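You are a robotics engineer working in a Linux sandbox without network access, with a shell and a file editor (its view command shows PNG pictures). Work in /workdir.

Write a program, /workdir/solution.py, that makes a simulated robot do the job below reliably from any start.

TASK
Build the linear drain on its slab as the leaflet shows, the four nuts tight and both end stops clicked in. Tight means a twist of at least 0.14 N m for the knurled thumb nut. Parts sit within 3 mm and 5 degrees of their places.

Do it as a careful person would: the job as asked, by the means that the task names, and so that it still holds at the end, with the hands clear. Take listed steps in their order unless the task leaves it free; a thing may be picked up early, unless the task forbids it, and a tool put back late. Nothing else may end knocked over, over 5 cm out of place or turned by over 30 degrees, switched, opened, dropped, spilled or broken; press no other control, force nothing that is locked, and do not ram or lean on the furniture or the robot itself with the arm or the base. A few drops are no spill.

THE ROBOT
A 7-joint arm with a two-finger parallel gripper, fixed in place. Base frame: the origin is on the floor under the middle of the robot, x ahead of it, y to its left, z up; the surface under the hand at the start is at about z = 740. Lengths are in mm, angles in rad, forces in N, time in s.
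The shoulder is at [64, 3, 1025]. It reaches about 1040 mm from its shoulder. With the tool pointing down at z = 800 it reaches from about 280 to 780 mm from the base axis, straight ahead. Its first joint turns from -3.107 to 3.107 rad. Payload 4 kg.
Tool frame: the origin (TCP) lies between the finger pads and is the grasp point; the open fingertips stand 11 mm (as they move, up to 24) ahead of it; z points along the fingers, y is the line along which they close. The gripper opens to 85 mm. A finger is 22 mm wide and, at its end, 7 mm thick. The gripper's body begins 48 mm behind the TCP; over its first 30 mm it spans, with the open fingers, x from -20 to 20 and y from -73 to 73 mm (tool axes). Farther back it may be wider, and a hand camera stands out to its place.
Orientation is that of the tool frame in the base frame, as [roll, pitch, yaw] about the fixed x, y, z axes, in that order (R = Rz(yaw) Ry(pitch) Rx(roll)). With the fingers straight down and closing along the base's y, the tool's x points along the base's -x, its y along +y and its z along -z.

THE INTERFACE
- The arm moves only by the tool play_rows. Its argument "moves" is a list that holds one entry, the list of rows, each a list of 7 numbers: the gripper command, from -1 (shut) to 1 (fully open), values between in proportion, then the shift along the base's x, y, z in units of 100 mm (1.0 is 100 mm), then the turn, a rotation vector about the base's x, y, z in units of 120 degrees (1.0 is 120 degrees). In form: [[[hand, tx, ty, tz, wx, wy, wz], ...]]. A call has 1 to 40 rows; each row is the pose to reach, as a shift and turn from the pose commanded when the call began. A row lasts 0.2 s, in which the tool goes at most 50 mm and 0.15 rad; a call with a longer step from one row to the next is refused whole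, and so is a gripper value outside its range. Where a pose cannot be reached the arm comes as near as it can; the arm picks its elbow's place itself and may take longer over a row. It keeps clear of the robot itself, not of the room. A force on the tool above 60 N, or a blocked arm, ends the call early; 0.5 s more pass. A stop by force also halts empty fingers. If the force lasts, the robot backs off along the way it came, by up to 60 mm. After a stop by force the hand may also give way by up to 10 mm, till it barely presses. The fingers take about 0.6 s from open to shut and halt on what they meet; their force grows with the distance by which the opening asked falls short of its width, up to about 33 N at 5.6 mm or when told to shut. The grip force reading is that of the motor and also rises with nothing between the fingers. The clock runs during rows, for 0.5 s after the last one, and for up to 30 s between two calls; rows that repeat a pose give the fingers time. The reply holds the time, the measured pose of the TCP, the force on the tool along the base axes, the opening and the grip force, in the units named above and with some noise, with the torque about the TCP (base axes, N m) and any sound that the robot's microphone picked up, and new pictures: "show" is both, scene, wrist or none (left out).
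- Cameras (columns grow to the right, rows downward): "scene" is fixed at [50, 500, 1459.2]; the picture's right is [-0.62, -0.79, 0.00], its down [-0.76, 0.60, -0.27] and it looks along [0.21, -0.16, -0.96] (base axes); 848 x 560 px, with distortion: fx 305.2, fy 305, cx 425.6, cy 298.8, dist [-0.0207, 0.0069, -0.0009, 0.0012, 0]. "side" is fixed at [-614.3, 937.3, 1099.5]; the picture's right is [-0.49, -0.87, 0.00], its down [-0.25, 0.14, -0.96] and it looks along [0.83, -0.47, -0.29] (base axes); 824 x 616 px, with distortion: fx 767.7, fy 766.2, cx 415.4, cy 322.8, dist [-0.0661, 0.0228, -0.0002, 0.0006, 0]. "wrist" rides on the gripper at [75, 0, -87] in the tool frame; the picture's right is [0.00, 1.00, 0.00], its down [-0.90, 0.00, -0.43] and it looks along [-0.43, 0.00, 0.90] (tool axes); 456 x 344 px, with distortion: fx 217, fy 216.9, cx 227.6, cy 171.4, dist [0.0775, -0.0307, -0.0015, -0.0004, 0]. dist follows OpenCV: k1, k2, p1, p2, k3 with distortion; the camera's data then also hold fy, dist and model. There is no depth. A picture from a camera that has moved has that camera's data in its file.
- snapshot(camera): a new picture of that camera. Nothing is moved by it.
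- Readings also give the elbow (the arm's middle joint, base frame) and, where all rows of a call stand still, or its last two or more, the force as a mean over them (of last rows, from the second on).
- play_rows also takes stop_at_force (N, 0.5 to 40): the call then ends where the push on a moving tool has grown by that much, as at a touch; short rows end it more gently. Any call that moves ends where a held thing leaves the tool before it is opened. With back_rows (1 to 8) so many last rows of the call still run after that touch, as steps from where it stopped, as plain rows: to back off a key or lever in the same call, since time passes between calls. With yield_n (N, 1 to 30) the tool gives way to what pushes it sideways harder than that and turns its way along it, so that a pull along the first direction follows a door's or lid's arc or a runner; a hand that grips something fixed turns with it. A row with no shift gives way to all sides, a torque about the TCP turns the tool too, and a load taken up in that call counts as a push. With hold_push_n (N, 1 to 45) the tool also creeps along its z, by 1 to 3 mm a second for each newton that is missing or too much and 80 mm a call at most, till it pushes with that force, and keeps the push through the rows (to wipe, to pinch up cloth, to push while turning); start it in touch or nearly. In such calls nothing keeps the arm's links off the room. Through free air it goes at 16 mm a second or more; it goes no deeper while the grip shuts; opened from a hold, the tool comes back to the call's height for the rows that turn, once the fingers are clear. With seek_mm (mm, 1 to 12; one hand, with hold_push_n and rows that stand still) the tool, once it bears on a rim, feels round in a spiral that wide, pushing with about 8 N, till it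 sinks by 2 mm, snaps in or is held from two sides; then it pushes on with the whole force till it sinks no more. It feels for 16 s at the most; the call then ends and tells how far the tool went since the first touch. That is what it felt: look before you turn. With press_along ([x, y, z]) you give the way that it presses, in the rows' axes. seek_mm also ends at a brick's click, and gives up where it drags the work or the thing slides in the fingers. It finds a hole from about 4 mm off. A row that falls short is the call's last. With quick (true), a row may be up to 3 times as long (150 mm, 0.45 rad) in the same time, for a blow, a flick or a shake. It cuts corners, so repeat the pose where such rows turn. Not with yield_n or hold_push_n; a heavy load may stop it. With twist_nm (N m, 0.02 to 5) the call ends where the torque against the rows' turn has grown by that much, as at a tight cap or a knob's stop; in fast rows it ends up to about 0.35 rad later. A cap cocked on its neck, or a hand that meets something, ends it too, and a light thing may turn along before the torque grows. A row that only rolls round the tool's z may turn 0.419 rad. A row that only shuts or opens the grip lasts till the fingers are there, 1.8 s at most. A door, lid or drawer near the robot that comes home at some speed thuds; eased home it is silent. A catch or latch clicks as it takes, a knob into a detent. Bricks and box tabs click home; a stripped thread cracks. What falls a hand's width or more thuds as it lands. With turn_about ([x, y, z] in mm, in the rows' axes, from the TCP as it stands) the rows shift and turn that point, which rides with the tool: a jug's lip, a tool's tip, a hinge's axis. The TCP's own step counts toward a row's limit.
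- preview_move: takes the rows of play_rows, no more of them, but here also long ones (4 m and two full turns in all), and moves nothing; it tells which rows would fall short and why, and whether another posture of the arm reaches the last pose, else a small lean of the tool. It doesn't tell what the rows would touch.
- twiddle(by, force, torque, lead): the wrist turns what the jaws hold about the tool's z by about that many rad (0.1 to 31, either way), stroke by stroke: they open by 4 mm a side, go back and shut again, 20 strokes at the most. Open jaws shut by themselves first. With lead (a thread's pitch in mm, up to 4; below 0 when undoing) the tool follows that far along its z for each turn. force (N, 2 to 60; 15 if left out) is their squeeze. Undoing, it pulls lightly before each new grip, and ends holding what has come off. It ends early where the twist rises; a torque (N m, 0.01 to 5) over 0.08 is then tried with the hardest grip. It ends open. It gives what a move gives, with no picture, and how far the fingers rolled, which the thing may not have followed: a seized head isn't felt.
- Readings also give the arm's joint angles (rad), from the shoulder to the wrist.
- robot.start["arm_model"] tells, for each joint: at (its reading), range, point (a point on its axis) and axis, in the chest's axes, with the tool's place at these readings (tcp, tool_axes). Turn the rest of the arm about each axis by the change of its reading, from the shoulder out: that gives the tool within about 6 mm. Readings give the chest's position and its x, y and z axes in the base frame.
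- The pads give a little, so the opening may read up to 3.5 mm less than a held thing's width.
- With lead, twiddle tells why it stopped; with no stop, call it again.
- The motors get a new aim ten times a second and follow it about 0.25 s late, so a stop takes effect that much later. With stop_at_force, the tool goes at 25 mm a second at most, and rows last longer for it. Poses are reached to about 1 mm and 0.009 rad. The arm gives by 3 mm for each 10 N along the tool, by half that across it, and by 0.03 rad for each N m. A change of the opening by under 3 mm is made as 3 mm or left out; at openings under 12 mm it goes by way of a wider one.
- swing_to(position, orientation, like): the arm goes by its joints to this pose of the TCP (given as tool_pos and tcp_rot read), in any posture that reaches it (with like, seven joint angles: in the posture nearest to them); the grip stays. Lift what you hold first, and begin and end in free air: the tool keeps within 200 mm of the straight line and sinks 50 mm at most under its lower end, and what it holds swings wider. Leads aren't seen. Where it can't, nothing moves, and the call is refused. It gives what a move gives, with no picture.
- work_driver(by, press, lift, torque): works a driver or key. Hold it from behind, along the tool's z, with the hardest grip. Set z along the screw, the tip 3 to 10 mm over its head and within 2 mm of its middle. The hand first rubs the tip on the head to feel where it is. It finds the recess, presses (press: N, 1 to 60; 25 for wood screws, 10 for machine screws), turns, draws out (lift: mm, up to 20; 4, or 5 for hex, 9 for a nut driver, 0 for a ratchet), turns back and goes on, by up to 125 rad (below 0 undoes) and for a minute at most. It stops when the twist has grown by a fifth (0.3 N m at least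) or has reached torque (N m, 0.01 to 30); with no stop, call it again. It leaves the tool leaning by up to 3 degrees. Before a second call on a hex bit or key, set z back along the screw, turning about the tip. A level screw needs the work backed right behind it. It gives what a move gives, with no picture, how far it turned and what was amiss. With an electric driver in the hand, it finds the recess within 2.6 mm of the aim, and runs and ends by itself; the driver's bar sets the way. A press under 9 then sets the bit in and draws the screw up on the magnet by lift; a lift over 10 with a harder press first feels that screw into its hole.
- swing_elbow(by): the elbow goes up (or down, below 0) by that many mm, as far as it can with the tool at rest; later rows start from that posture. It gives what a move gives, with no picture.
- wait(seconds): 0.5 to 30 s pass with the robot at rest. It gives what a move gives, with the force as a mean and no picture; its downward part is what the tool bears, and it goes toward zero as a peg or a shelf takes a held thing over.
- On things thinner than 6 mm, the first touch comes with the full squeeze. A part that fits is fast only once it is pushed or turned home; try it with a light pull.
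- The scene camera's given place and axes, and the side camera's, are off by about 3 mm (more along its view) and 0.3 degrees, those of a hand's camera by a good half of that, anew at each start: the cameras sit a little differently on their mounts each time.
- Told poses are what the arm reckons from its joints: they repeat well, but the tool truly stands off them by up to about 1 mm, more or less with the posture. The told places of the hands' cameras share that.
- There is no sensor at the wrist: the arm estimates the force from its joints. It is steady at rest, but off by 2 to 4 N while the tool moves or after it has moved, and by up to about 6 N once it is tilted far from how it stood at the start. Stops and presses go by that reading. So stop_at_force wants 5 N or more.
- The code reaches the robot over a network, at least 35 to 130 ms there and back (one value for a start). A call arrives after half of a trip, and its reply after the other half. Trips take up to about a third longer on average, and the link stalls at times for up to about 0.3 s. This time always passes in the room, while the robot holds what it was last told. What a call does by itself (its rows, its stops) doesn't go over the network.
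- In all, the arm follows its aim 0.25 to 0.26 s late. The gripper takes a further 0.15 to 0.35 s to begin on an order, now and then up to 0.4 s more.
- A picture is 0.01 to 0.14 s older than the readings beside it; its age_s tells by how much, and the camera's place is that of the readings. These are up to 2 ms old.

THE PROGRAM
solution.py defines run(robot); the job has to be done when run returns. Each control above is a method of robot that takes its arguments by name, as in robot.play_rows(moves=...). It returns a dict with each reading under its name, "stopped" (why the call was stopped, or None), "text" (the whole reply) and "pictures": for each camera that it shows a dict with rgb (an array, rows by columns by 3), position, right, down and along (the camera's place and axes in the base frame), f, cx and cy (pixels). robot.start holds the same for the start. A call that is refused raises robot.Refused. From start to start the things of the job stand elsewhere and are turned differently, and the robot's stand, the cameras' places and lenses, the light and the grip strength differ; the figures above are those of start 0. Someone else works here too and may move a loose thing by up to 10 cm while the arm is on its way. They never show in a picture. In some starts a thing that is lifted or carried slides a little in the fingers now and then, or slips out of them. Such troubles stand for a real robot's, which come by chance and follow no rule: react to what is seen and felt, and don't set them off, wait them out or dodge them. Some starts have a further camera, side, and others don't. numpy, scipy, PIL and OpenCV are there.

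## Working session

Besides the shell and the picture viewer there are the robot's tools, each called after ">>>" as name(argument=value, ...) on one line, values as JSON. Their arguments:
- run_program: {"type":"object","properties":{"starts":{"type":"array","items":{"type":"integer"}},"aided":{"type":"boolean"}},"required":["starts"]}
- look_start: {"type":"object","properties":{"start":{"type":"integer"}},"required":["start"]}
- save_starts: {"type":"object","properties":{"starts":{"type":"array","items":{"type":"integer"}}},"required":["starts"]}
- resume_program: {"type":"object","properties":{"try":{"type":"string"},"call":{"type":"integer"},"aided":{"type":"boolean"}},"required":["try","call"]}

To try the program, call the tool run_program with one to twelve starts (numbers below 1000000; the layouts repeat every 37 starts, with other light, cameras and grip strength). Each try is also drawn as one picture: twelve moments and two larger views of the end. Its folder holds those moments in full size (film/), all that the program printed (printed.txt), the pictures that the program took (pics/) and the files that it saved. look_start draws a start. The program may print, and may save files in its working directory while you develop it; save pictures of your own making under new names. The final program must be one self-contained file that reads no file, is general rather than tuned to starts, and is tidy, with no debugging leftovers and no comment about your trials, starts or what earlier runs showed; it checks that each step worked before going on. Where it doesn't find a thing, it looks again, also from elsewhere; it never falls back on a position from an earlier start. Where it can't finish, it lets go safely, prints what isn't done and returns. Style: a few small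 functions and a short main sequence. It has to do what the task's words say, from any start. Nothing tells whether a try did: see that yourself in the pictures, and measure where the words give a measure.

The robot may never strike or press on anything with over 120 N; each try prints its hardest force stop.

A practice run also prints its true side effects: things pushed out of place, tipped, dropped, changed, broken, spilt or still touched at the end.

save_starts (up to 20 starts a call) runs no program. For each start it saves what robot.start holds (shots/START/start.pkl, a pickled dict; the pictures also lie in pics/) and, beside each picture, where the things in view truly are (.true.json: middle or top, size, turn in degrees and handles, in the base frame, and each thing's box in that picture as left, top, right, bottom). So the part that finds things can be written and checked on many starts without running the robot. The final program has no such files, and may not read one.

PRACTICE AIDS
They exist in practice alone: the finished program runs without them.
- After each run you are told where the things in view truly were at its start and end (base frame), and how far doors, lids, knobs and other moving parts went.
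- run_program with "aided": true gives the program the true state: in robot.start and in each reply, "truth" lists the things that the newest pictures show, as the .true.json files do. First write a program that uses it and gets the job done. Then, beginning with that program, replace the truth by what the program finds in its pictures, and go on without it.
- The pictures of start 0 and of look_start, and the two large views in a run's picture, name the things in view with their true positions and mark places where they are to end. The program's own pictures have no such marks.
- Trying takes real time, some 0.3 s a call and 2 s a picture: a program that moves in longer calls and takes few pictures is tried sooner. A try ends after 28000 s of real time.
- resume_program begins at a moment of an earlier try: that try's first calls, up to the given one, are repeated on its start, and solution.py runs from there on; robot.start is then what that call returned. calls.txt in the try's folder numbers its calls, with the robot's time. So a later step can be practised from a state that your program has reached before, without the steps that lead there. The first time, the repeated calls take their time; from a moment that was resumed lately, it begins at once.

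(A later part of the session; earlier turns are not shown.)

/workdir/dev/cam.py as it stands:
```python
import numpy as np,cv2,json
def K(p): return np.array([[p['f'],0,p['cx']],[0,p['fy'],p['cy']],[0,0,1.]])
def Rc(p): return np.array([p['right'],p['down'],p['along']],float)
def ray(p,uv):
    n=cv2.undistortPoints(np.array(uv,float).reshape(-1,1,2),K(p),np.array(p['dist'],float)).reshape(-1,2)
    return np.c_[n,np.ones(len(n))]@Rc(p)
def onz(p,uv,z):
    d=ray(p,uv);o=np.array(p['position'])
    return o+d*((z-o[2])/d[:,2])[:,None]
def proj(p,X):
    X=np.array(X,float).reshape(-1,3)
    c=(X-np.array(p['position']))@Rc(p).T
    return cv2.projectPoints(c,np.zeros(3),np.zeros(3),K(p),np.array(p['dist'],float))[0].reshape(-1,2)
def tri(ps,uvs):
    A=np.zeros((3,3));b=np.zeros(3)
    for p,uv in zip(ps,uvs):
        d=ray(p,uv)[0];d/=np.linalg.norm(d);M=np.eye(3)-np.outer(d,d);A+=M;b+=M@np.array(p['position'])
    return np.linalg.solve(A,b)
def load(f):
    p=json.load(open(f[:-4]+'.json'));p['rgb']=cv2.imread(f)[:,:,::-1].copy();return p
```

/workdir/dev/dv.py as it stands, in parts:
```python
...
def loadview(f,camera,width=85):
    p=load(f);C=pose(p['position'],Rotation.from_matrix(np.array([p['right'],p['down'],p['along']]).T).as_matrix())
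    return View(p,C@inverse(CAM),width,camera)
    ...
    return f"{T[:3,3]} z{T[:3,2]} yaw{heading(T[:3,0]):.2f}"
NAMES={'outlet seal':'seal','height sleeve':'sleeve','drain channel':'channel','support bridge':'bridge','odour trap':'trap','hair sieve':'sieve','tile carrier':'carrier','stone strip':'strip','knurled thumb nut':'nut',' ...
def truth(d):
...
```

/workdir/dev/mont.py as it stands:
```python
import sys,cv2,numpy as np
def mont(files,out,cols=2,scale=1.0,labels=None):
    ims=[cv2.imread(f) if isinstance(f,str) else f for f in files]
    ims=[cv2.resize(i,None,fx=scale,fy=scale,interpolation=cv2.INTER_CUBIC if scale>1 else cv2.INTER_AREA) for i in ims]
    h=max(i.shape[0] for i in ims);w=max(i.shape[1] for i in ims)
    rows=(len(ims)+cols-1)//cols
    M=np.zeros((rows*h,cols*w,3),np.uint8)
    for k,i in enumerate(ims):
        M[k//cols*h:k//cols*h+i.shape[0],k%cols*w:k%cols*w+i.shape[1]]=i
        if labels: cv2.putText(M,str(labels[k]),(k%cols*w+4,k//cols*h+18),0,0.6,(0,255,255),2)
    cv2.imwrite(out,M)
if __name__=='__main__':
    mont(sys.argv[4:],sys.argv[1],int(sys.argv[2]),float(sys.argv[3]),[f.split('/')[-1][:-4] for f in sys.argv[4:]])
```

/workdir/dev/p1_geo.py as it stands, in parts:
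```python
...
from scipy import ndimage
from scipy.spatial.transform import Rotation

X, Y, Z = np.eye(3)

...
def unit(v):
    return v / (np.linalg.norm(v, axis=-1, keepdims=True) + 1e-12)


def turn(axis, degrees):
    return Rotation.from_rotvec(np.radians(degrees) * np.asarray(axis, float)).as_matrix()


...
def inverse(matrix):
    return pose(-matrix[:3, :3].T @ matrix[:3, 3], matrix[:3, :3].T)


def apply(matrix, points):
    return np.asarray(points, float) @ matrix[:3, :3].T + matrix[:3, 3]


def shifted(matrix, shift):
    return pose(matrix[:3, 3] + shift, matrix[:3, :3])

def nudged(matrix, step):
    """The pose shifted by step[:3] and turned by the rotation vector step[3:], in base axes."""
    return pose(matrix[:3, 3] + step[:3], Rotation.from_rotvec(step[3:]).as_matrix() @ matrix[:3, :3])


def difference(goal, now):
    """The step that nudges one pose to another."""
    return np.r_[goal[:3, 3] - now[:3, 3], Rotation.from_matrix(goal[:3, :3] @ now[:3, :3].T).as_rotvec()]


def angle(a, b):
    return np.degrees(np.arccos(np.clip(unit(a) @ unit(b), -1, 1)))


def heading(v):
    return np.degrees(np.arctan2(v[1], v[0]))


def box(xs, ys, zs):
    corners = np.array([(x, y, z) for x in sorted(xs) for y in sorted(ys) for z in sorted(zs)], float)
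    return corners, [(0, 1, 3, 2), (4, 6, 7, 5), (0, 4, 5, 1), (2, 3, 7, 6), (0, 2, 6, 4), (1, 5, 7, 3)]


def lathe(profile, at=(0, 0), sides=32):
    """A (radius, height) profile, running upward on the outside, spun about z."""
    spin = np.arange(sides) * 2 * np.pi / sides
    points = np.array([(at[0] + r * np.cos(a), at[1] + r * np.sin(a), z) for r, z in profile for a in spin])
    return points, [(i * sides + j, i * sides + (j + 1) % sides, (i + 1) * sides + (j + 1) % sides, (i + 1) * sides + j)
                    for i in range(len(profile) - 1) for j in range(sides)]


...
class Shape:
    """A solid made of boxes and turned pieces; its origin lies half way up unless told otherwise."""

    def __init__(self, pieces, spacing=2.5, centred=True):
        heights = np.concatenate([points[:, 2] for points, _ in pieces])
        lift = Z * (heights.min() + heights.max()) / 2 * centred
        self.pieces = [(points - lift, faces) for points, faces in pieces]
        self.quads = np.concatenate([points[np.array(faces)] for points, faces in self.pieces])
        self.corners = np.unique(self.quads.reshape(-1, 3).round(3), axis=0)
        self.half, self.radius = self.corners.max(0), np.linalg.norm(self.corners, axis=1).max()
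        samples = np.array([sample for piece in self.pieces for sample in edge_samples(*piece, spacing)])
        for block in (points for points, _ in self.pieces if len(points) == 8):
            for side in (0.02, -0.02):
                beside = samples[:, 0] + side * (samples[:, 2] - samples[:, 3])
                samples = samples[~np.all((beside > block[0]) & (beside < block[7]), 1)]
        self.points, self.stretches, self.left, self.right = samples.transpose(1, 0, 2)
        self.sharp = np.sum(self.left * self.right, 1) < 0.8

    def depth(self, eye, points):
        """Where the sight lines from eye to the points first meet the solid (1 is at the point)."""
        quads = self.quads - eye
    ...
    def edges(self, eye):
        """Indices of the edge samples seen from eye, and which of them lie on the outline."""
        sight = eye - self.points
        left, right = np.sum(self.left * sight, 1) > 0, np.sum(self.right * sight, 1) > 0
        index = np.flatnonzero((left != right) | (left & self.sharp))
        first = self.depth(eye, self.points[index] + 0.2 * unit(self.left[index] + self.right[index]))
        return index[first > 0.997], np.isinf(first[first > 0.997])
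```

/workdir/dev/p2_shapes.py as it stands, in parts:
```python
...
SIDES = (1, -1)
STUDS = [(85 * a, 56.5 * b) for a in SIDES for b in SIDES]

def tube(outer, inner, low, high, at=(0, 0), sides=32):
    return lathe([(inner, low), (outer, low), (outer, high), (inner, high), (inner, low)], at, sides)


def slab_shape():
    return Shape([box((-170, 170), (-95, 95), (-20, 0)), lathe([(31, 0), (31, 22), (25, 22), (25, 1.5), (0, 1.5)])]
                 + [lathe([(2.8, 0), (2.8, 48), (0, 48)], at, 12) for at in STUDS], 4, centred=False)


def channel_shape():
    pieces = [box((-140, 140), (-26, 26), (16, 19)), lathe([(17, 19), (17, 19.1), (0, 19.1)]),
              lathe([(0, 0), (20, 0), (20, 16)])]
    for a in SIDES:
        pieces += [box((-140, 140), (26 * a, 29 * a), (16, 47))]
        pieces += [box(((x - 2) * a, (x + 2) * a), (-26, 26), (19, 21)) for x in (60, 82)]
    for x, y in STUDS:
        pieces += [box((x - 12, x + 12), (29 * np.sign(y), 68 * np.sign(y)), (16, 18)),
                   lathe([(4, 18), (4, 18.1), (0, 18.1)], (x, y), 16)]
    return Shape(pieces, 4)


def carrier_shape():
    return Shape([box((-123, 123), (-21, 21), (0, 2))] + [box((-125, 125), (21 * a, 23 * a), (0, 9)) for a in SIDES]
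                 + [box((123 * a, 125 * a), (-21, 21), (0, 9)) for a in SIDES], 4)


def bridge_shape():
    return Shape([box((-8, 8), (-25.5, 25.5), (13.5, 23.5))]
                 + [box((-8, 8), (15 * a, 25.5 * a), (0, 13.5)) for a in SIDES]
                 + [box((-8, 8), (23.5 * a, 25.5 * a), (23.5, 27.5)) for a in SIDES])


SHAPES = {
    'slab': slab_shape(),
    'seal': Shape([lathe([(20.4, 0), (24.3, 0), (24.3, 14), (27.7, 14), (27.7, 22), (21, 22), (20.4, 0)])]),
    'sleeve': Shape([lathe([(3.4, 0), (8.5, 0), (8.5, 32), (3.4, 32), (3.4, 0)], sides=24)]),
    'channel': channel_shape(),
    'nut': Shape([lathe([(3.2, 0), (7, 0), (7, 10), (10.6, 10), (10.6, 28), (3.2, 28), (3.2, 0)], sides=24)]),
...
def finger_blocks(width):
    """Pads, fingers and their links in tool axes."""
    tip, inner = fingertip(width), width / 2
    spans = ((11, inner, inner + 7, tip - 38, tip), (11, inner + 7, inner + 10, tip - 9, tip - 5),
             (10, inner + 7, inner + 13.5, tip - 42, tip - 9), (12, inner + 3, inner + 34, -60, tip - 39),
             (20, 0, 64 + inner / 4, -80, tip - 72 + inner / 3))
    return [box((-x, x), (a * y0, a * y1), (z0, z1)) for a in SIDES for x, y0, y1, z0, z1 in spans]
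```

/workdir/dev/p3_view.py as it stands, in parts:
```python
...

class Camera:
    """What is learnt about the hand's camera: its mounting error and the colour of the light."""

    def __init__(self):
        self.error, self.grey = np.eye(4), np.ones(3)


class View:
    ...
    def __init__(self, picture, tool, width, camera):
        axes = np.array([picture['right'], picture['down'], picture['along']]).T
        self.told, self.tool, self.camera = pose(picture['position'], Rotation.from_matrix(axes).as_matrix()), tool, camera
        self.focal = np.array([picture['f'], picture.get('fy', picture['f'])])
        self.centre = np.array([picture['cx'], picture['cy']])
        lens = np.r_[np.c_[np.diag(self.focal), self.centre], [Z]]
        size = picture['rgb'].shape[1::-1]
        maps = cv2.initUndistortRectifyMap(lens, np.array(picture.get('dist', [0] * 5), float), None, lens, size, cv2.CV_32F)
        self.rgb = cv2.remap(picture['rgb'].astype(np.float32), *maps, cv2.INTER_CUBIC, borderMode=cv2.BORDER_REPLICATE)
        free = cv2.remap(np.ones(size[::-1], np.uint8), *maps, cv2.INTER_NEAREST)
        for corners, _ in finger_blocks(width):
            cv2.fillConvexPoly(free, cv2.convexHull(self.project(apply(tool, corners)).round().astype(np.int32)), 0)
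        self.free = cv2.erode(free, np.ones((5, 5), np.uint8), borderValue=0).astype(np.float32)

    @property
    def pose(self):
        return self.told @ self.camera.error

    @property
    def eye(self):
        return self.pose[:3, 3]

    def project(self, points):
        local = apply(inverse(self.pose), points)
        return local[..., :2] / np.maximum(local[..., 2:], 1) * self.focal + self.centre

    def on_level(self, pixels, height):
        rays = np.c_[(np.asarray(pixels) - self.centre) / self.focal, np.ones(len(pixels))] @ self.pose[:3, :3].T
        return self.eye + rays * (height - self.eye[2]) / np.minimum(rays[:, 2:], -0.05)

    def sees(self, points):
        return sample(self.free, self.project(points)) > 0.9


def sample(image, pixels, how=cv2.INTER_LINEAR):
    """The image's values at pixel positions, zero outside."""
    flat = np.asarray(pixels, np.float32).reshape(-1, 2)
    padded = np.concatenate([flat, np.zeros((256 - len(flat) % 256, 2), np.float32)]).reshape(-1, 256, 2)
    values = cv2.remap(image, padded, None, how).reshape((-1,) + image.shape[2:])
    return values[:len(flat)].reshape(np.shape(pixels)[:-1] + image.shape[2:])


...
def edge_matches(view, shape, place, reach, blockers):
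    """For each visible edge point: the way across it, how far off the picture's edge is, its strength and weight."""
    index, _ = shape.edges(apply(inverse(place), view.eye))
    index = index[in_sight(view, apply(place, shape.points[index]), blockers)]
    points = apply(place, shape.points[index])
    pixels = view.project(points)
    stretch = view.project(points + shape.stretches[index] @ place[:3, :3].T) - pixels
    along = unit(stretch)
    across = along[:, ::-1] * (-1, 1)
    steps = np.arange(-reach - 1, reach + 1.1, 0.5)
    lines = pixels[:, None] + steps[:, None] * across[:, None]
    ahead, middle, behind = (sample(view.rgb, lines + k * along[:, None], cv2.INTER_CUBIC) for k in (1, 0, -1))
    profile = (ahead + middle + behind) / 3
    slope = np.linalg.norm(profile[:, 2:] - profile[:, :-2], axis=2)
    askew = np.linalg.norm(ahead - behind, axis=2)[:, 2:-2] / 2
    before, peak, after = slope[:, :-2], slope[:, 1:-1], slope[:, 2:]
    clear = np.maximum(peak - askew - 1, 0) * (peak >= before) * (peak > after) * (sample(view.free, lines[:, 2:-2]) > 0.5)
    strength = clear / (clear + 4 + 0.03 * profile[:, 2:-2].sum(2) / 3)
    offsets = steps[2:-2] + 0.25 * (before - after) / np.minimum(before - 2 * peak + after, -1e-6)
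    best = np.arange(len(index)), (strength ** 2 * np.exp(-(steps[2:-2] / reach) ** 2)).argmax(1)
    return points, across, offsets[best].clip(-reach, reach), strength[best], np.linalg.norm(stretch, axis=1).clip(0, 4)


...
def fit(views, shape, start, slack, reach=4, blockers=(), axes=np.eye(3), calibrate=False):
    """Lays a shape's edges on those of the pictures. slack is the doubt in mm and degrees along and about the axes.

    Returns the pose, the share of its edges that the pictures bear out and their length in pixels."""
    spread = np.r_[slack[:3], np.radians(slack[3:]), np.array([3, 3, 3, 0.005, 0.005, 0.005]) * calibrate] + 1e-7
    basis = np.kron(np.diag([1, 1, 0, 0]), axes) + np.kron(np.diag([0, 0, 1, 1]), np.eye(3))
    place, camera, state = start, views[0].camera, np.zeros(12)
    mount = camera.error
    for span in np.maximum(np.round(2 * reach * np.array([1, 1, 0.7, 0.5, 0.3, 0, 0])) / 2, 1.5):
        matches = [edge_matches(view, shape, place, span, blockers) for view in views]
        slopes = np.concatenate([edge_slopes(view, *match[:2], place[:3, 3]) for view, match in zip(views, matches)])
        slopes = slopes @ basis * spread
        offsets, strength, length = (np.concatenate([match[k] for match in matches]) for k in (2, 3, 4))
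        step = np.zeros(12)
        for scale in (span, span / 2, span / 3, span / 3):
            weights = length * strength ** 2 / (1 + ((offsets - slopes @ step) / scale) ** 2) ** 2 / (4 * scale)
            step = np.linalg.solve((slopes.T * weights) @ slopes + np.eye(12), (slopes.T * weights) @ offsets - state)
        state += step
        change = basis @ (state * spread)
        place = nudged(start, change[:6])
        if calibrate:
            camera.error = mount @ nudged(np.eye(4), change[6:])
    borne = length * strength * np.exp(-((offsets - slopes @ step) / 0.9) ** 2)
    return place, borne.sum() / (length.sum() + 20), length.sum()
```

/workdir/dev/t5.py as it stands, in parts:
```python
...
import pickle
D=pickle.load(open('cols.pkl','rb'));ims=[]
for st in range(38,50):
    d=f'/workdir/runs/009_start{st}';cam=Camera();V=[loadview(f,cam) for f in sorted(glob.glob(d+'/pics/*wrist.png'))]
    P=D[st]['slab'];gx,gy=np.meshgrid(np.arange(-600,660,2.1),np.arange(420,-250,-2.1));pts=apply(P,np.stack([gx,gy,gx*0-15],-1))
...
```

View /workdir/dev/m1.png

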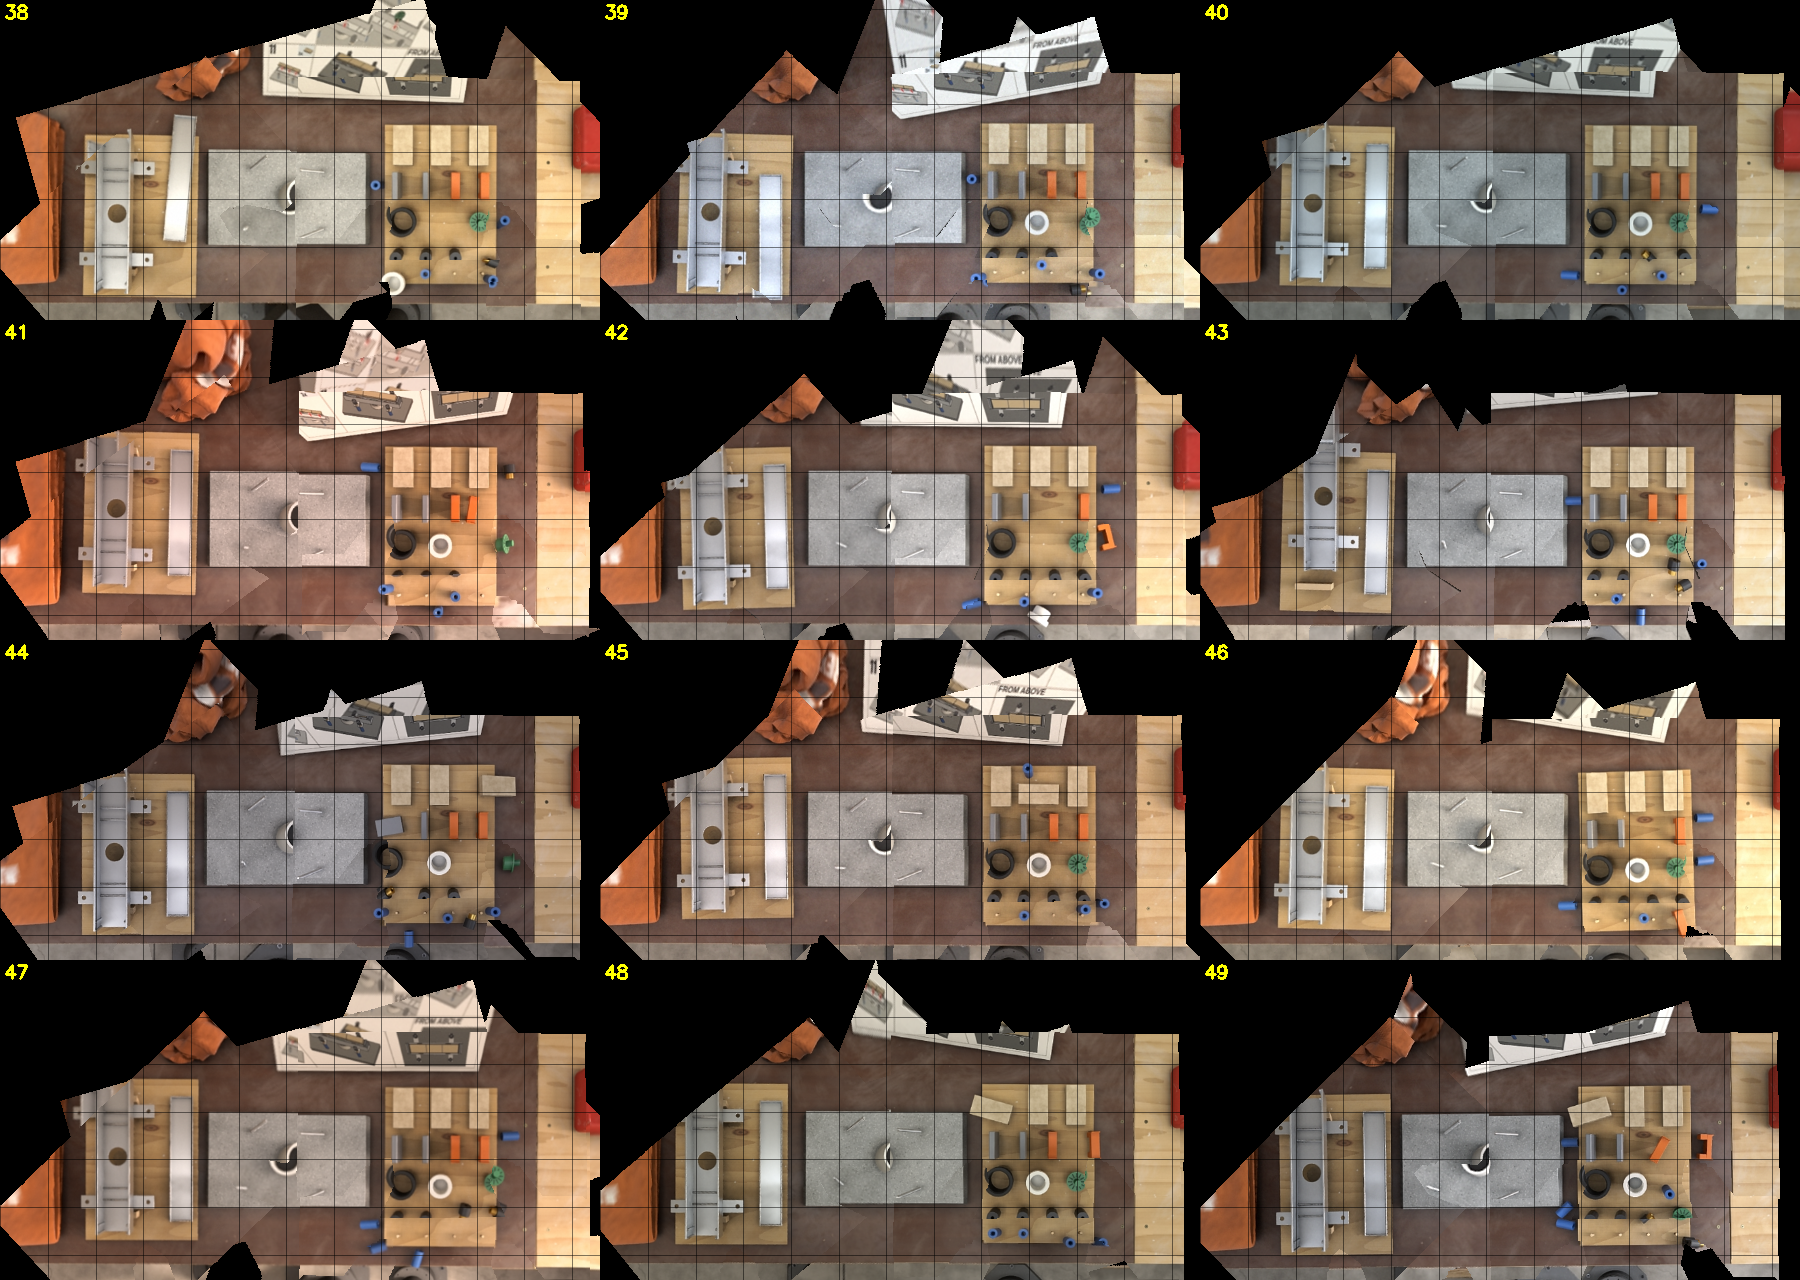

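```bash
cd /workdir/dev; python3 - <<'E'
s=open('p1_geo.py').read()
s=s.replace('''def apply(matrix, points):
    return np.asarray(points, float) @ matrix[:3, :3].T + matrix[:3, 3]
''','''def apply(matrix, points):
    """The points carried by a pose, or by each of a stack of poses."""
    if matrix.ndim == 3:
        return points @ matrix[:, :3, :3].transpose(0, 2, 1) + matrix[:, None, :3, 3]
    return np.asarray(points, float) @ matrix[:3, :3].T + matrix[:3, 3]
''')
s=s.replace('''    """A solid made of boxes and turned pieces; its origin lies half way up unless told otherwise."""

    def __init__(self, pieces, spacing=2.5, centred=True):
        heights = np.concatenate([points[:, 2] for points, _ in pieces])
        lift = Z * (heights.min() + heights.max()) / 2 * centred
        self.pieces = [(points - lift, faces) for points, faces in pieces]
        self.quads = np.concatenate([points[np.array(faces)] for points, faces in self.pieces])
''','''    """A solid of boxes and turned pieces, its origin half way up if centred. Dim pieces show no edges."""

    def __init__(self, pieces, dim=(), spacing=2.5, centred=True, shiny=False):
        heights = np.concatenate([points[:, 2] for points, _ in [*pieces, *dim]])
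        lift = Z * (heights.min() + heights.max()) / 2 * centred
        pieces, self.shiny = [(points - lift, faces) for points, faces in pieces], shiny
        self.quads = np.concatenate([points[np.array(faces)] for points, faces in pieces]
                                    + [points[np.array(faces)] - lift for points, faces in dim])
''')
s=s.replace("for piece in self.pieces","for piece in pieces").replace("in self.pieces if","in pieces if")
s=s.replace('''        self.sharp = np.sum(self.left * self.right, 1) < 0.8
''','''        self.sharp = np.sum(self.left * self.right, 1) < 0.8
        margin = 2 + self.radius / 12
        self.probes = qmc.scale(qmc.Halton(3, scramble=False).random(160), self.corners.min(0) - margin, self.half + margin)
''')
s=s.replace("from scipy.spatial.transform import Rotation\n","from scipy.spatial.transform import Rotation\nfrom scipy.stats import qmc\n")
open('p1_geo.py','w').write(s)

s=open('p2_shapes.py').read()
i,j=s.index('def tube'),s.index('def bridge_shape')
s=s[:i]+'''def slab_shape():
    return Shape([box((-170, 170), (-95, 95), (-20, 0)), lathe([(31, 0), (31, 22), (25, 22), (25, 1.5), (0, 1.5)])]
                 + [lathe([(2.8, 0), (2.8, 48), (0, 48)], at, 12) for at in STUDS], spacing=4, centred=False)


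def hole(radius, top, at=(0, 0)):
    return lathe([(radius + 0.05, top + 0.05), (radius, top + 0.05), (radius, top)], at)


def channel_shape():
    rims = [box((-140, 140), (26 * a, 29 * a), (46.9, 47)) for a in SIDES]
    lugs = [box((x - 12, x + 12), (28 * np.sign(y), 68 * np.sign(y)), (17.9, 18)) for x, y in STUDS]
    walls = [box((-140, 140), (26 * a, 29 * a), (16, 46.9)) for a in SIDES]
    return Shape(rims + lugs + [hole(17, 19)] + [hole(4, 18, at) for at in STUDS],
                 walls + [box((-140, 140), (-26, 26), (16, 19)), lathe([(0, 0), (20, 0), (20, 16)])], 4, shiny=True)


def carrier_shape():
    def frame(low, high):
        return ([box((-125, 125), (21 * a, 23 * a), (low, high)) for a in SIDES]
                + [box((123 * a, 125 * a), (-21, 21), (low, high)) for a in SIDES])
    return Shape(frame(8.9, 9), frame(0, 8.9) + [box((-123, 123), (-21, 21), (0, 2))], 4, shiny=True)


'''+s[j:]
s=s.replace("""    'slab': slab_shape(),
""","""    'slab': slab_shape(),
    'board': Shape([box((-165, 165), (-115, 115), (0, 12))], spacing=6),
""")
open('p2_shapes.py','w').write(s)

s=open('p3_view.py').read()
s=s.replace("self.error, self.grey = np.eye(4), np.ones(3)","self.error, self.grey = np.eye(4), np.full(3, 165.0)")
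s=s.replace('''    strength = clear /''','''    if shape.shiny:
        outward = view.project(points + (shape.left + shape.right)[index] * (1, 1, 0) @ place[:3, :3].T) - pixels
        clear *= (profile[:, 3:-1] - profile[:, 1:-3]).sum(2) * np.sum(outward * across, 1)[:, None] < 0
    strength = clear /''')
s=s.replace('''    place, camera, state = start, views[0].camera, np.zeros(12)
    mount = camera.error
''','''    place, camera, state = start, views[0].camera, np.zeros(12)
    if calibrate:
        state[6:] = difference(camera.error, np.eye(4)) / spread[6:]
''').replace("camera.error = mount @ nudged(np.eye(4), change[6:])","camera.error = nudged(np.eye(4), change[6:])")
s=s.replace('''        self.free = cv2.erode(free, np.ones((5, 5), np.uint8), borderValue=0).astype(np.float32)
''','''        self.free = cv2.erode(free, np.ones((5, 5), np.uint8), borderValue=0).astype(np.float32)

    def tint(self, name):
        """How well each pixel matches a named colour, from 0 to 1."""
        red, green, blue = np.log(cv2.GaussianBlur(self.rgb, (0, 0), 0.7).clip(0) / self.camera.grey + 0.08).transpose(2, 0, 1)
        match = self.free.copy()
        for value, (low, high), soft in zip((red - blue, green - (red + blue) / 2, (red + green + blue) / 3),
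                                            TINTS[name], (0.08, 0.03, 0.2)):
            match *= (np.minimum(value - low, high - value) / soft + 0.5).clip(0, 1)
        return match

    @cached_property
    def grain(self):
        """The way across the picture's edges, as cosine and sine of twice its angle."""
        smooth = np.log(cv2.GaussianBlur(self.rgb, (0, 0), 0.6).clip(0) + 25)
        across, down = (cv2.Sobel(smooth, cv2.CV_32F, k, 1 - k) / 8 for k in (1, 0))
        double = np.dstack([(across ** 2 - down ** 2).sum(2), 2 * (across * down).sum(2)])
        return cv2.GaussianBlur(double * (self.free / ((across ** 2 + down ** 2).sum(2) + 0.004))[..., None], (0, 0), 1)
''')
s=s.replace('''class Camera:''','''# Ranges of warmth, greenness and lightness, as logarithms against the slab's grey.
TINTS = {
    'pale': ((-0.3, 0.3), (-0.08, 0.08), (-0.3, 0.45)),
    'wood': ((0.36, 0.65), (0.01, 0.11), (-1.0, 0.3)),
    'blue': ((-2, -0.2), (-0.2, 0.05), (-2, 0.5)),
    'green': ((-0.4, 0.2), (0.12, 1), (-2, 0.5)),
    'orange': ((0.72, 3), (-0.2, 0.13), (-1.8, 0.5)),
    'stone': ((0.16, 0.37), (0.005, 0.085), (-0.15, 0.6)),
    'white': ((-0.16, 0.18), (-0.05, 0.07), (-0.3, 1)),
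    'steel': ((-0.16, 0.16), (-0.05, 0.05), (-0.7, 1)),
    'grey': ((-0.2, 0.15), (-0.04, 0.04), (-1.3, -0.05)),
    'black': ((-0.16, 0.17), (-0.04, 0.04), (-3, -0.38)),
    'brass': ((0.58, 2), (0.06, 0.4), (-1.6, 0.6)),
}


class Camera:''')
open('p3_view.py','w').write(s)
s=open('p1_geo.py').read()
s="from functools import cached_property\n\n"+s
open('p1_geo.py','w').write(s)
E
cat > p4_find.py <<'E'
from p3_view import *


# ---------------------------------------------------------------- finding things

TABLE = 740
COLOURS = {'slab': 'pale', 'board': 'wood', 'sleeve': 'blue', 'sieve': 'green', 'bridge': 'orange', 'strip': 'stone',
           'channel': 'steel', 'carrier': 'steel', 'trap': 'white', 'seal': 'black', 'end stop': 'grey', 'nut': 'black'}
ROUND = ('seal', 'sleeve', 'nut', 'trap', 'sieve')
LARGE = ('slab', 'board', 'channel', 'carrier')


class Thing:
    def __init__(self, kind, place, score=1.0):
        self.kind, self.shape, self.pose, self.score = kind, SHAPES[kind], place, score

    @property
    def place(self):
        return self.pose[:3, 3]


def rest_turns(kind):
    """The ways in which a thing of this kind may be lying about."""
    if kind in ROUND:
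        tilts = {'sleeve': (0, 30, 65, 90), 'seal': (0, 20, 85, 180), 'nut': (0, 25, 70, 90, 110, 180)}
        return [turn(Z, yaw) @ turn(Y, tilt) for tilt in tilts.get(kind, (0, 22, 48, 72, 90, 115, 180))
                for yaw in np.linspace(0, 360, 1 + int(17.5 * np.sin(np.radians(tilt)) ** 0.5), endpoint=False)]
    faces = {'bridge': (np.eye(3), turn(Y, 180), turn(Y, 90), turn(Y, -90), turn(Z, 180) @ turn(X, 90), turn(X, 90)),
             'end stop': (np.eye(3), turn(Y, 90), turn(X, 90)), 'strip': (np.eye(3), turn(X, 90))}
    return [turn(Z, yaw) @ face for face in faces.get(kind, [np.eye(3)]) for yaw in range(0, 180, 10 if kind in LARGE else 15)]


def resting(shape, axes, spots, ground):
    """Poses of a shape that is turned by axes and let down on the ground at each spot."""
    poses = np.tile(pose(axes=axes), (len(spots), 1, 1))
    poses[:, :2, 3] = spots
    points = apply(poses, np.r_[shape.points[::3], shape.corners[::1 + len(shape.corners) // 40]] * (0.93, 0.93, 1))
    poses[:, 2, 3] = (ground(points) - points[..., 2]).max(1)
    return poses


def grid(step, count):
    line = step * np.arange(-count, count + 1)
    return np.stack(np.meshgrid(line, line), -1).reshape(-1, 2)


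def silhouette(view, thing):
    mask = np.zeros(view.free.shape, np.uint8)
    for quad in view.project(apply(thing.pose, thing.shape.quads)).clip(-3000, 3000):
        cv2.fillConvexPoly(mask, quad.round().astype(np.int32), 1)
    return mask


class Search:
    """Looks for things of one kind in some views, leaving out what known things explain."""

    def __init__(self, views, kind, ground, known=()):
        self.views, self.kind, self.shape, self.ground, self.known = views, kind, SHAPES[kind], ground, []
        tints = [COLOURS[kind], 'brass' if kind == 'nut' else COLOURS[kind]]
        self.maps = [np.dstack([*map(view.tint, tints), view.free]).astype(np.float32) for view in views]
        for thing in known:
            self.explain(thing)

    def explain(self, thing):
        self.known.append(thing)
        for view, layers in zip(self.views, self.maps):
            if thing.kind not in ('slab', 'board', 'channel') or self.kind in LARGE and thing.kind != 'board':
                layers[silhouette(view, thing) > 0] *= (0, 0, 0.3)

    def colour_map(self, middle, half_width):
        """Seen from above, where the colour of this kind stands out from its surroundings."""
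        size = np.sort(self.shape.half)[1]
        count = int(half_width / max(3, size / 5))
        spots = middle[:2] + grid(half_width / count, count)
        points = np.c_[spots, self.ground(spots) + min(self.shape.half[2], 12) + 4]
        total = sum(sample(layers, view.project(points)) for view, layers in zip(self.views, self.maps))
        share = (total[:, 0] / (total[:, 2] + 0.3)).reshape(2 * count + 1, -1)
        blur = 0.6 * size * count / half_width
        return spots, (ndimage.gaussian_filter(share, blur) - 0.8 * ndimage.gaussian_filter(share, 2.5 * blur)).ravel()

    def rate(self, poses):
        """How well colours and edges agree with each of some poses that lie close together."""
        sums, middle = np.zeros((5, len(poses))), poses[len(poses) // 2]
        for view, layers in self.near:
            eye = apply(inverse(middle), view.eye)
            first = self.shape.depth(eye, self.shape.probes)
            inside = np.isfinite(first)
            probes = eye + (self.shape.probes - eye) * np.where(inside, first, 1)[:, None]
            seen = sample(layers, view.project(apply(poses, probes)))
            own = np.where(probes[:, 2] < -4.1, seen[..., 1], seen[..., 0])
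            sums[0] += own @ inside
            sums[1] += seen[..., 2] @ inside + 0.6 * seen[..., 0] @ ~inside
            index, _ = self.shape.edges(eye)
            index = index[::1 + len(index) // 70]
            pixels = view.project(apply(poses, self.shape.points[index]))
            u, v = (view.project(apply(poses, self.shape.points[index] + self.shape.stretches[index])) - pixels).T
            length, grain = np.hypot(u, v) + 1e-6, sample(view.grain, pixels).T
            sums[2] += ((grain[0] * (v * v - u * u) - grain[1] * 2 * u * v) / length).sum(0) / length.sum(0)
            sums[3] += (sample(view.free, pixels).T * length).sum(0) / length.sum(0)
        return sums[0] / (sums[1] + 15) + sums[2] / (sums[3] + 0.2)

    def sharpen(self, place, step):
        """The best rated pose on ever finer grids of shifts and turns about the vertical."""
        for step in step / 2.5 ** np.arange(1, 4 if self.kind in LARGE else 2):
            turns = [turn(Z, k * np.degrees(step / self.shape.radius)) @ place[:3, :3] for k in (-1, 0, 1)]
            poses = np.concatenate([resting(self.shape, axes, place[:2, 3] + grid(step, 2), self.ground) for axes in turns])
            place = poses[self.rate(poses).argmax()]
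        return place

    def focus(self, spot):
        """Picks the views that show a spot best."""
        around = spot + np.c_[grid(self.shape.radius / 2, 2), np.zeros(25)]
        worth = [view.sees(around).mean() ** 2 / np.linalg.norm(view.eye - spot) for view in self.views]
        self.near = [(self.views[k], self.maps[k]) for k in np.argsort(worth)[::-1][:4] if worth[k] > 0]
        return bool(self.near)

    def settle(self, place):
        """Fits a rough pose to the edges and scores it."""
        views, lean = [view for view, _ in self.near], 2 if self.kind in LARGE else 12
        blockers = [(thing.shape, thing.pose) for thing in self.known]
        place = fit(views, self.shape, place, (4, 4, 3, lean, lean, 10), 4, blockers)[0]
        place, borne, _ = fit(views, self.shape, place, (2, 2, 2, lean / 2, lean / 2, 5), 2, blockers)
        return Thing(self.kind, place, (borne * max(self.rate(place[None])[0], 0)) ** 0.5)

    def around(self, spot):
        """The best fitting thing near a spot."""
        if not self.focus(np.r_[spot[:2], self.ground(spot[None])[0] + 10]):
            return Thing(self.kind, pose(), 0)
        step, rough = self.shape.radius / (10 if self.kind in LARGE else 8), []
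        for axes in rest_turns(self.kind):
            poses = resting(self.shape, axes, spot[:2] + grid(step, 5 if self.kind in LARGE else 4), self.ground)
            rates = self.rate(poses)
            rough.append((rates.max(), poses[rates.argmax()]))
        rough.sort(key=lambda entry: -entry[0])
        return max((self.settle(self.sharpen(place, step)) for _, place in rough[:5]), key=lambda thing: thing.score)

    def find(self, count, middle, half_width):
        """Up to count things, sought where their colour stands out most."""
        found, doubtful, tried = [], [], []
        while len(found) < count and len(tried) < 3 + count:
            spots, strength = self.colour_map(middle, half_width)
            for spot in tried:
                strength[np.linalg.norm(spots - spot, axis=1) < 0.7 * self.shape.radius] = 0
            if strength.max() < 0.04:
                break
            thing = self.around(spots[strength.argmax()])
            if DEBUG: DEBUG.append((self.kind, spots[strength.argmax()], strength.max(), thing))
            if thing.score > 0.5:
                found.append(thing)
                self.explain(thing)
            else:
                tried.append(spots[strength.argmax()])
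        return found
DEBUG=[]
E
cat > t6.py <<'E'
from dv import *
from p4_find import *
import pickle
D=pickle.load(open('cols.pkl','rb'));ims=[]
flat=lambda p:np.full(np.shape(p)[:-1],740.)
for st in range(38,50):
    d=f'/workdir/runs/009_start{st}';cam=Camera();V=[loadview(f,cam) for f in sorted(glob.glob(d+'/pics/*wrist.png'))[1:]]
    DEBUG[:]=[0];t=time.time()
    r=Search(V[:1],'slab',flat).find(1,np.array([330,500,0]),450)
    cam.grey=D[st]['grey']
    r+=Search(V,'board',flat,r).find(2,r[0].place,500) if r else []
    print(st,round(time.time()-t,1),[(k,apply(inverse(D[st]['slab']),th.place).round(1),round(heading(th.pose[:3,0]),1),round(s,2),round(th.score,2)) for k,sp,s,th in DEBUG[1:]])
E
python3 t6.py | sed 's/np.float..//g; s/array//g'
```

```text
38 1.6 [('slab', ([3.5, 2.7, 1. ]), (135.0), (0.37), (1.08)), ('board', ([324.4,  -9.2, -15.5]), (45.0), (0.44), (0.97)), ('board', ([324.4,  -9.2, -15.5]), (45.0), (0.44), (0.97))]
39 1.5 [('slab', ([-227.4, -381.1,   -3.2]), (44.9), (0.36), (0.54)), ('board', ([-316.1,  -29.7,  -13. ]), (43.6), (0.27), (0.81)), ('board', ([-316.1,  -29.7,  -13. ]), (43.6), (0.27), (0.81))]
40 1.7 [('slab', ([ 3.8,  2.3, -0.4]), (134.9), (0.38), (1.1)), ('board', ([324.1, -10.1, -15. ]), (45.0), (0.36), (1.07)), ('board', ([324.1, -10.1, -15. ]), (45.0), (0.36), (1.07))]
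41 1.6 [('slab', ([ 5. , -1.1,  1.6]), (134.9), (0.38), (1.1)), ('board', ([325. , -12.6, -14.7]), (44.9), (0.37), (0.98)), ('board', ([325. , -12.6, -14.7]), (44.9), (0.37), (0.98))]
42 1.9 [('slab', ([-230.7, -310.3,    1.9]), (135.9), (0.4), (0.49)), ('slab', ([ 2.9,  0.4, -1. ]), (135.0), (0.38), (1.11)), ('board', ([323.2, -11.1, -14.8]), (45.0), (0.44), (1.0)), ('board', ([323.2, -11.1, -14.8]), (45.0), (0.44), (1.0))]
43 1.3 [('slab', ([-318.6, -313.7,    2.5]), (135.0), (0.41), (0.73)), ('board', ([-310.9,  -24. ,  -13.9]), (43.4), (0.29), (0.91)), ('board', ([-310.9,  -24. ,  -13.9]), (43.4), (0.29), (0.91))]
44 1.5 [('slab', ([-319.6, -310.7,   -2.2]), (135.5), (0.42), (0.65)), ('board', ([-309.1,  -30.3,  -13.4]), (44.9), (0.28), (0.89)), ('board', ([-309.1,  -30.3,  -13.4]), (44.9), (0.28), (0.89))]
45 1.6 [('slab', ([ 0.9, -1.5,  0.6]), (134.9), (0.38), (1.1)), ('board', ([321.3, -12.1, -12.2]), (44.9), (0.36), (0.98)), ('board', ([321.3, -12.1, -12.2]), (44.9), (0.36), (0.98))]
46 1.6 [('slab', ([ 0.3, -0. ,  1.4]), (135.0), (0.39), (1.08)), ('board', ([316.2, -22.3, -13.3]), (46.9), (0.38), (0.98)), ('board', ([316.2, -22.3, -13.3]), (46.9), (0.38), (0.98))]
47 1.6 [('slab', ([ 4.2, -2.4,  1.1]), (134.8), (0.37), (1.07)), ('board', ([324.4, -14.6, -14.6]), (45.0), (0.39), (0.92)), ('board', ([324.4, -14.6, -14.6]), (45.0), (0.39), (0.92))]
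48 1.5 [('slab', ([-2.2,  2.6,  0.2]), (134.8), (0.41), (1.04)), ('board', ([318.7,  -7.7, -14.8]), (44.8), (0.36), (0.86)), ('board', ([318.7,  -7.7, -14.8]), (44.8), (0.36), (0.86))]
49 1.5 [('slab', ([-231.2, -320.7,   -1.9]), (136.1), (0.39), (0.52)), ('board', ([309.2, -11.5, -13.8]), (45.2), (0.33), (0.91)), ('board', ([309.2, -11.5, -13.8]), (45.2), (0.33), (0.91))]
```

```bash
cd /workdir/dev; cat > t7.py <<'E'
from dv import *
from cam import proj
import pickle
# pick scene/side pictures where the hand is near the camera and seen side-on
c=[]
for f in glob.glob('/workdir/shots/*/start.pkl'):
    s=pickle.load(open(f,'rb'));T=pose(s['tool_pos'],Rotation.from_euler('xyz',s['tcp_rot']).as_matrix())
    for n,p in s['pictures'].items():
        if n=='wrist': continue
        d=T[:3,3]+Z*120-p['position'];u=proj(p,[T[:3,3]+Z*120])[0];h,w=p['rgb'].shape[:2]
        if 60<u[0]<w-60 and 70<u[1]<h-60: c.append((abs(unit(d)@T[:3,1]),abs(unit(d)@T[:3,0]),p['f']/np.linalg.norm(d),T,p,u))
ims=[]
B=[box((-38,38),(-45,45),(-150,-78)),box((38,100),(-25,25),(-125,-75)),box((-45,45),(-45,45),(-330,-150))]+finger_blocks(85)
for key in (lambda e:-e[0]**3*e[2],lambda e:-e[1]**3*e[2]):
  for e in sorted(c,key=key)[:3]:
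    _,_,sc,T,p,u=e;r=int(210*sc);k=600/(2*r+1);u=u.round()
    im=cv2.resize(cv2.getRectSubPix(p['rgb'][:,:,::-1].copy(),(2*r+1,2*r+1),tuple(map(float,u))),None,fx=k,fy=k,interpolation=cv2.INTER_CUBIC)
    im=((im/255.)**.7*255).astype(np.uint8)
    for pts,_ in B: cv2.polylines(im,[cv2.convexHull(((proj(p,apply(T,pts))-u+r+.5)*k).astype(np.int32))],True,(0,0,255),1)
    ims.append(im);print(np.round(e[:3],2))
mont(ims,'m1.png',3)
E
python3 t7.py
```

```text
[0.93 0.37 1.39]
[0.98 0.17 0.95]
[0.97 0.25 0.96]
[0.01 1.   0.99]
[0.37 0.93 0.66]
[0.44 0.88 0.63]
```

View /workdir/dev/m1.png

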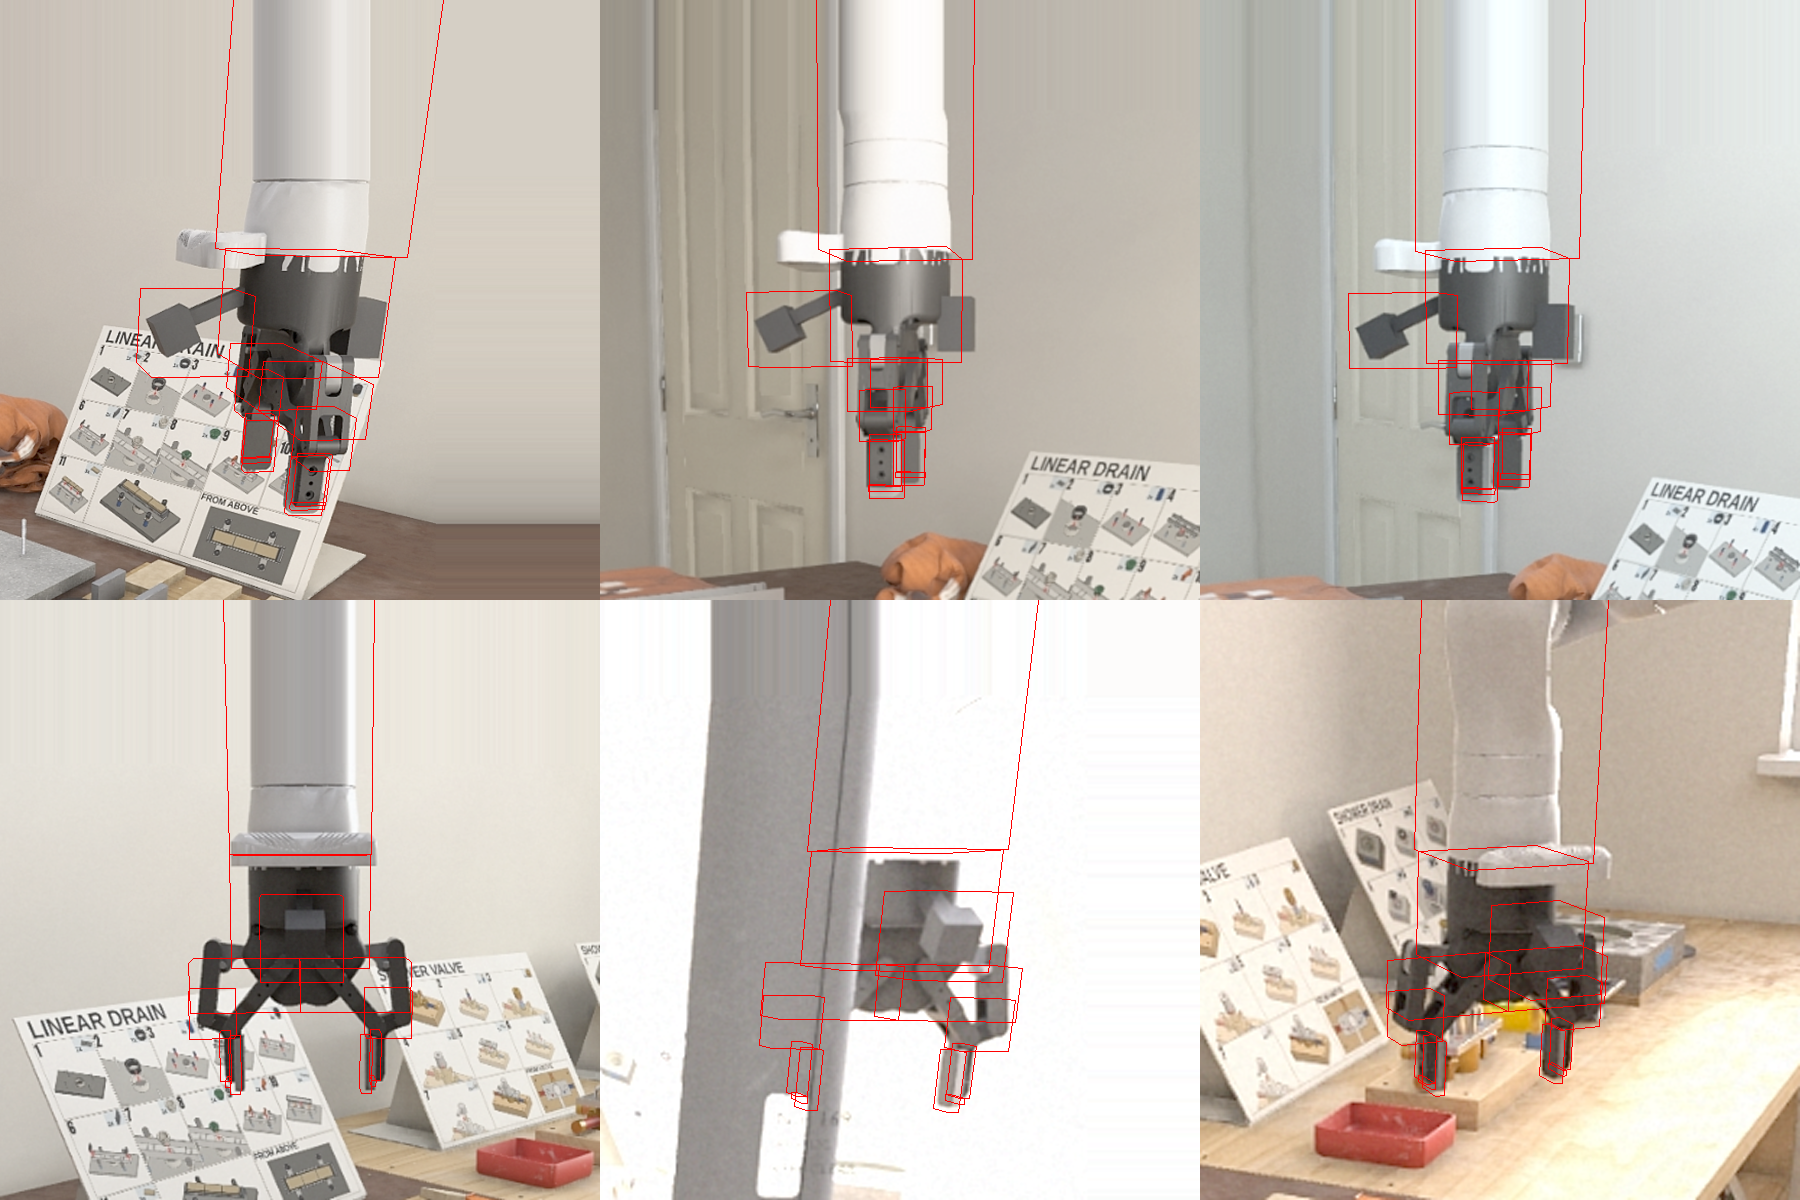

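```bash
cd /workdir/dev; python3 - <<'E'
import pickle,numpy as np
np.set_printoptions(precision=2,suppress=True,linewidth=200)
for st in (0,5,11):
    s=pickle.load(open(f'../shots/{st}/start.pkl','rb'));m=s['arm_model'];P=np.array(m['point'])
    print(np.array(m['range'])[:,1],s['chest position'],P[:2],[np.linalg.norm(P[a]-P[b]).round(1) for a,b in((1,3),(3,5))],np.linalg.norm(P[5]-m['tcp']),s['tool_pos'])
print([np.round(pickle.load(open(f'../shots/{st}/start.pkl','rb'))['tool_pos']).tolist() for st in range(0,37,3)])
E
grep -o 'elbow[^|]*' ../runs/009_start38/calls.txt | head -3; head -c 900 ../runs/009_start38/calls.txt; tail -n 3 ../runs/009_start38/log.txt | cut -c1-600
```

```text
[3.05 2.2  3.05 2.53 3.05 2.04 3.05] [-0.1, 0.1, 1024.8] [[  60.     0.  -128.4]
 [  64.3    3.3    0. ]] [np.float64(420.8), np.float64(314.4)] 309.5002584813137 [446.7, 18.3, 1053.5]
[3.05 2.2  3.05 2.53 3.05 2.04 3.05] [0.0, -0.2, 1024.7] [[  60.     0.  -128.4]
 [  57.3   -4.7    0. ]] [np.float64(420.8), np.float64(314.4)] 309.50016155084637 [447.3, 106.8, 1092.6]
[3.05 2.2  3.05 2.53 3.05 2.04 3.05] [0.0, 0.1, 1024.8] [[  60.     0.  -128.4]
 [  61.3   -5.2    0. ]] [np.float64(420.8), np.float64(314.4)] 309.50003231017604 [532.3, -109.8, 992.8]
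[[447.0, 18.0, 1054.0], [199.0, 415.0, 1002.0], [345.0, 304.0, 1020.0], [508.0, 192.0, 984.0], [542.0, -32.0, 989.0], [370.0, 272.0, 1032.0], [475.0, 21.0, 1027.0], [334.0, 391.0, 1026.0], [197.0, 416.0, 1058.0], [520.0, -157.0, 987.0], [329.0, 345.0, 995.0], [271.0, 372.0, 1055.0], [475.0, 193.0, 1052.0]]
1 8.1 s swing_to
2 8.2 s snapshot
3 10.0 s play_rows
4 11.9 s play_rows
5 16.3 s play_rows
6 18.6 s play_rows
7 20.0 s play_rows
8 22.3 s play_rows
9 23.7 s play_rows
go [437.6  171.83 879.91] time: 20.0 | tool_pos: [437.8, 171.0, 879.3] | tcp_rot: [3.139, -0.435, 0.782] | wrist_force: [0.5, 0.0, 0.4] | wrist_torque: [0.1, -0.11, 0.19] | width: 85.2 | gripper_force: 0.0 | joint angles: [0.077, 0.323, -0.239, 2.264, -0.613, 0.213, 1.072] 
go [564.88  44.55 879.91] time: 22.3 | tool_pos: [564.6, 46.4, 880.6] | tcp_rot: [3.14, -0.437, 0.79] | wrist_force: [1.8, 0.2, 0.8] | wrist_torque: [0.03, 0.29, 0.09] | width: 85.2 | gripper_force: 0.0 | joint angles: [-0.236, 0.513, -0.171, 1.895, -0.524, 0.515, 1.319] 
go [460.66  67.62 874.95] time: 23.7 | tool_pos: [460.8, 66.2, 875.4] | tcp_rot: [3.14, -0.005, 0.78] | wrist_force: [1.4, 1.5, 1.2] | wrist_torque: [-0.11, 0.19, -0.05] | width: 85.2 | gripper_force: 0.1 | joint angles: [0.274, 0.442, 0.155, 1.909, -0.096, 0.792, 0.714] 
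```

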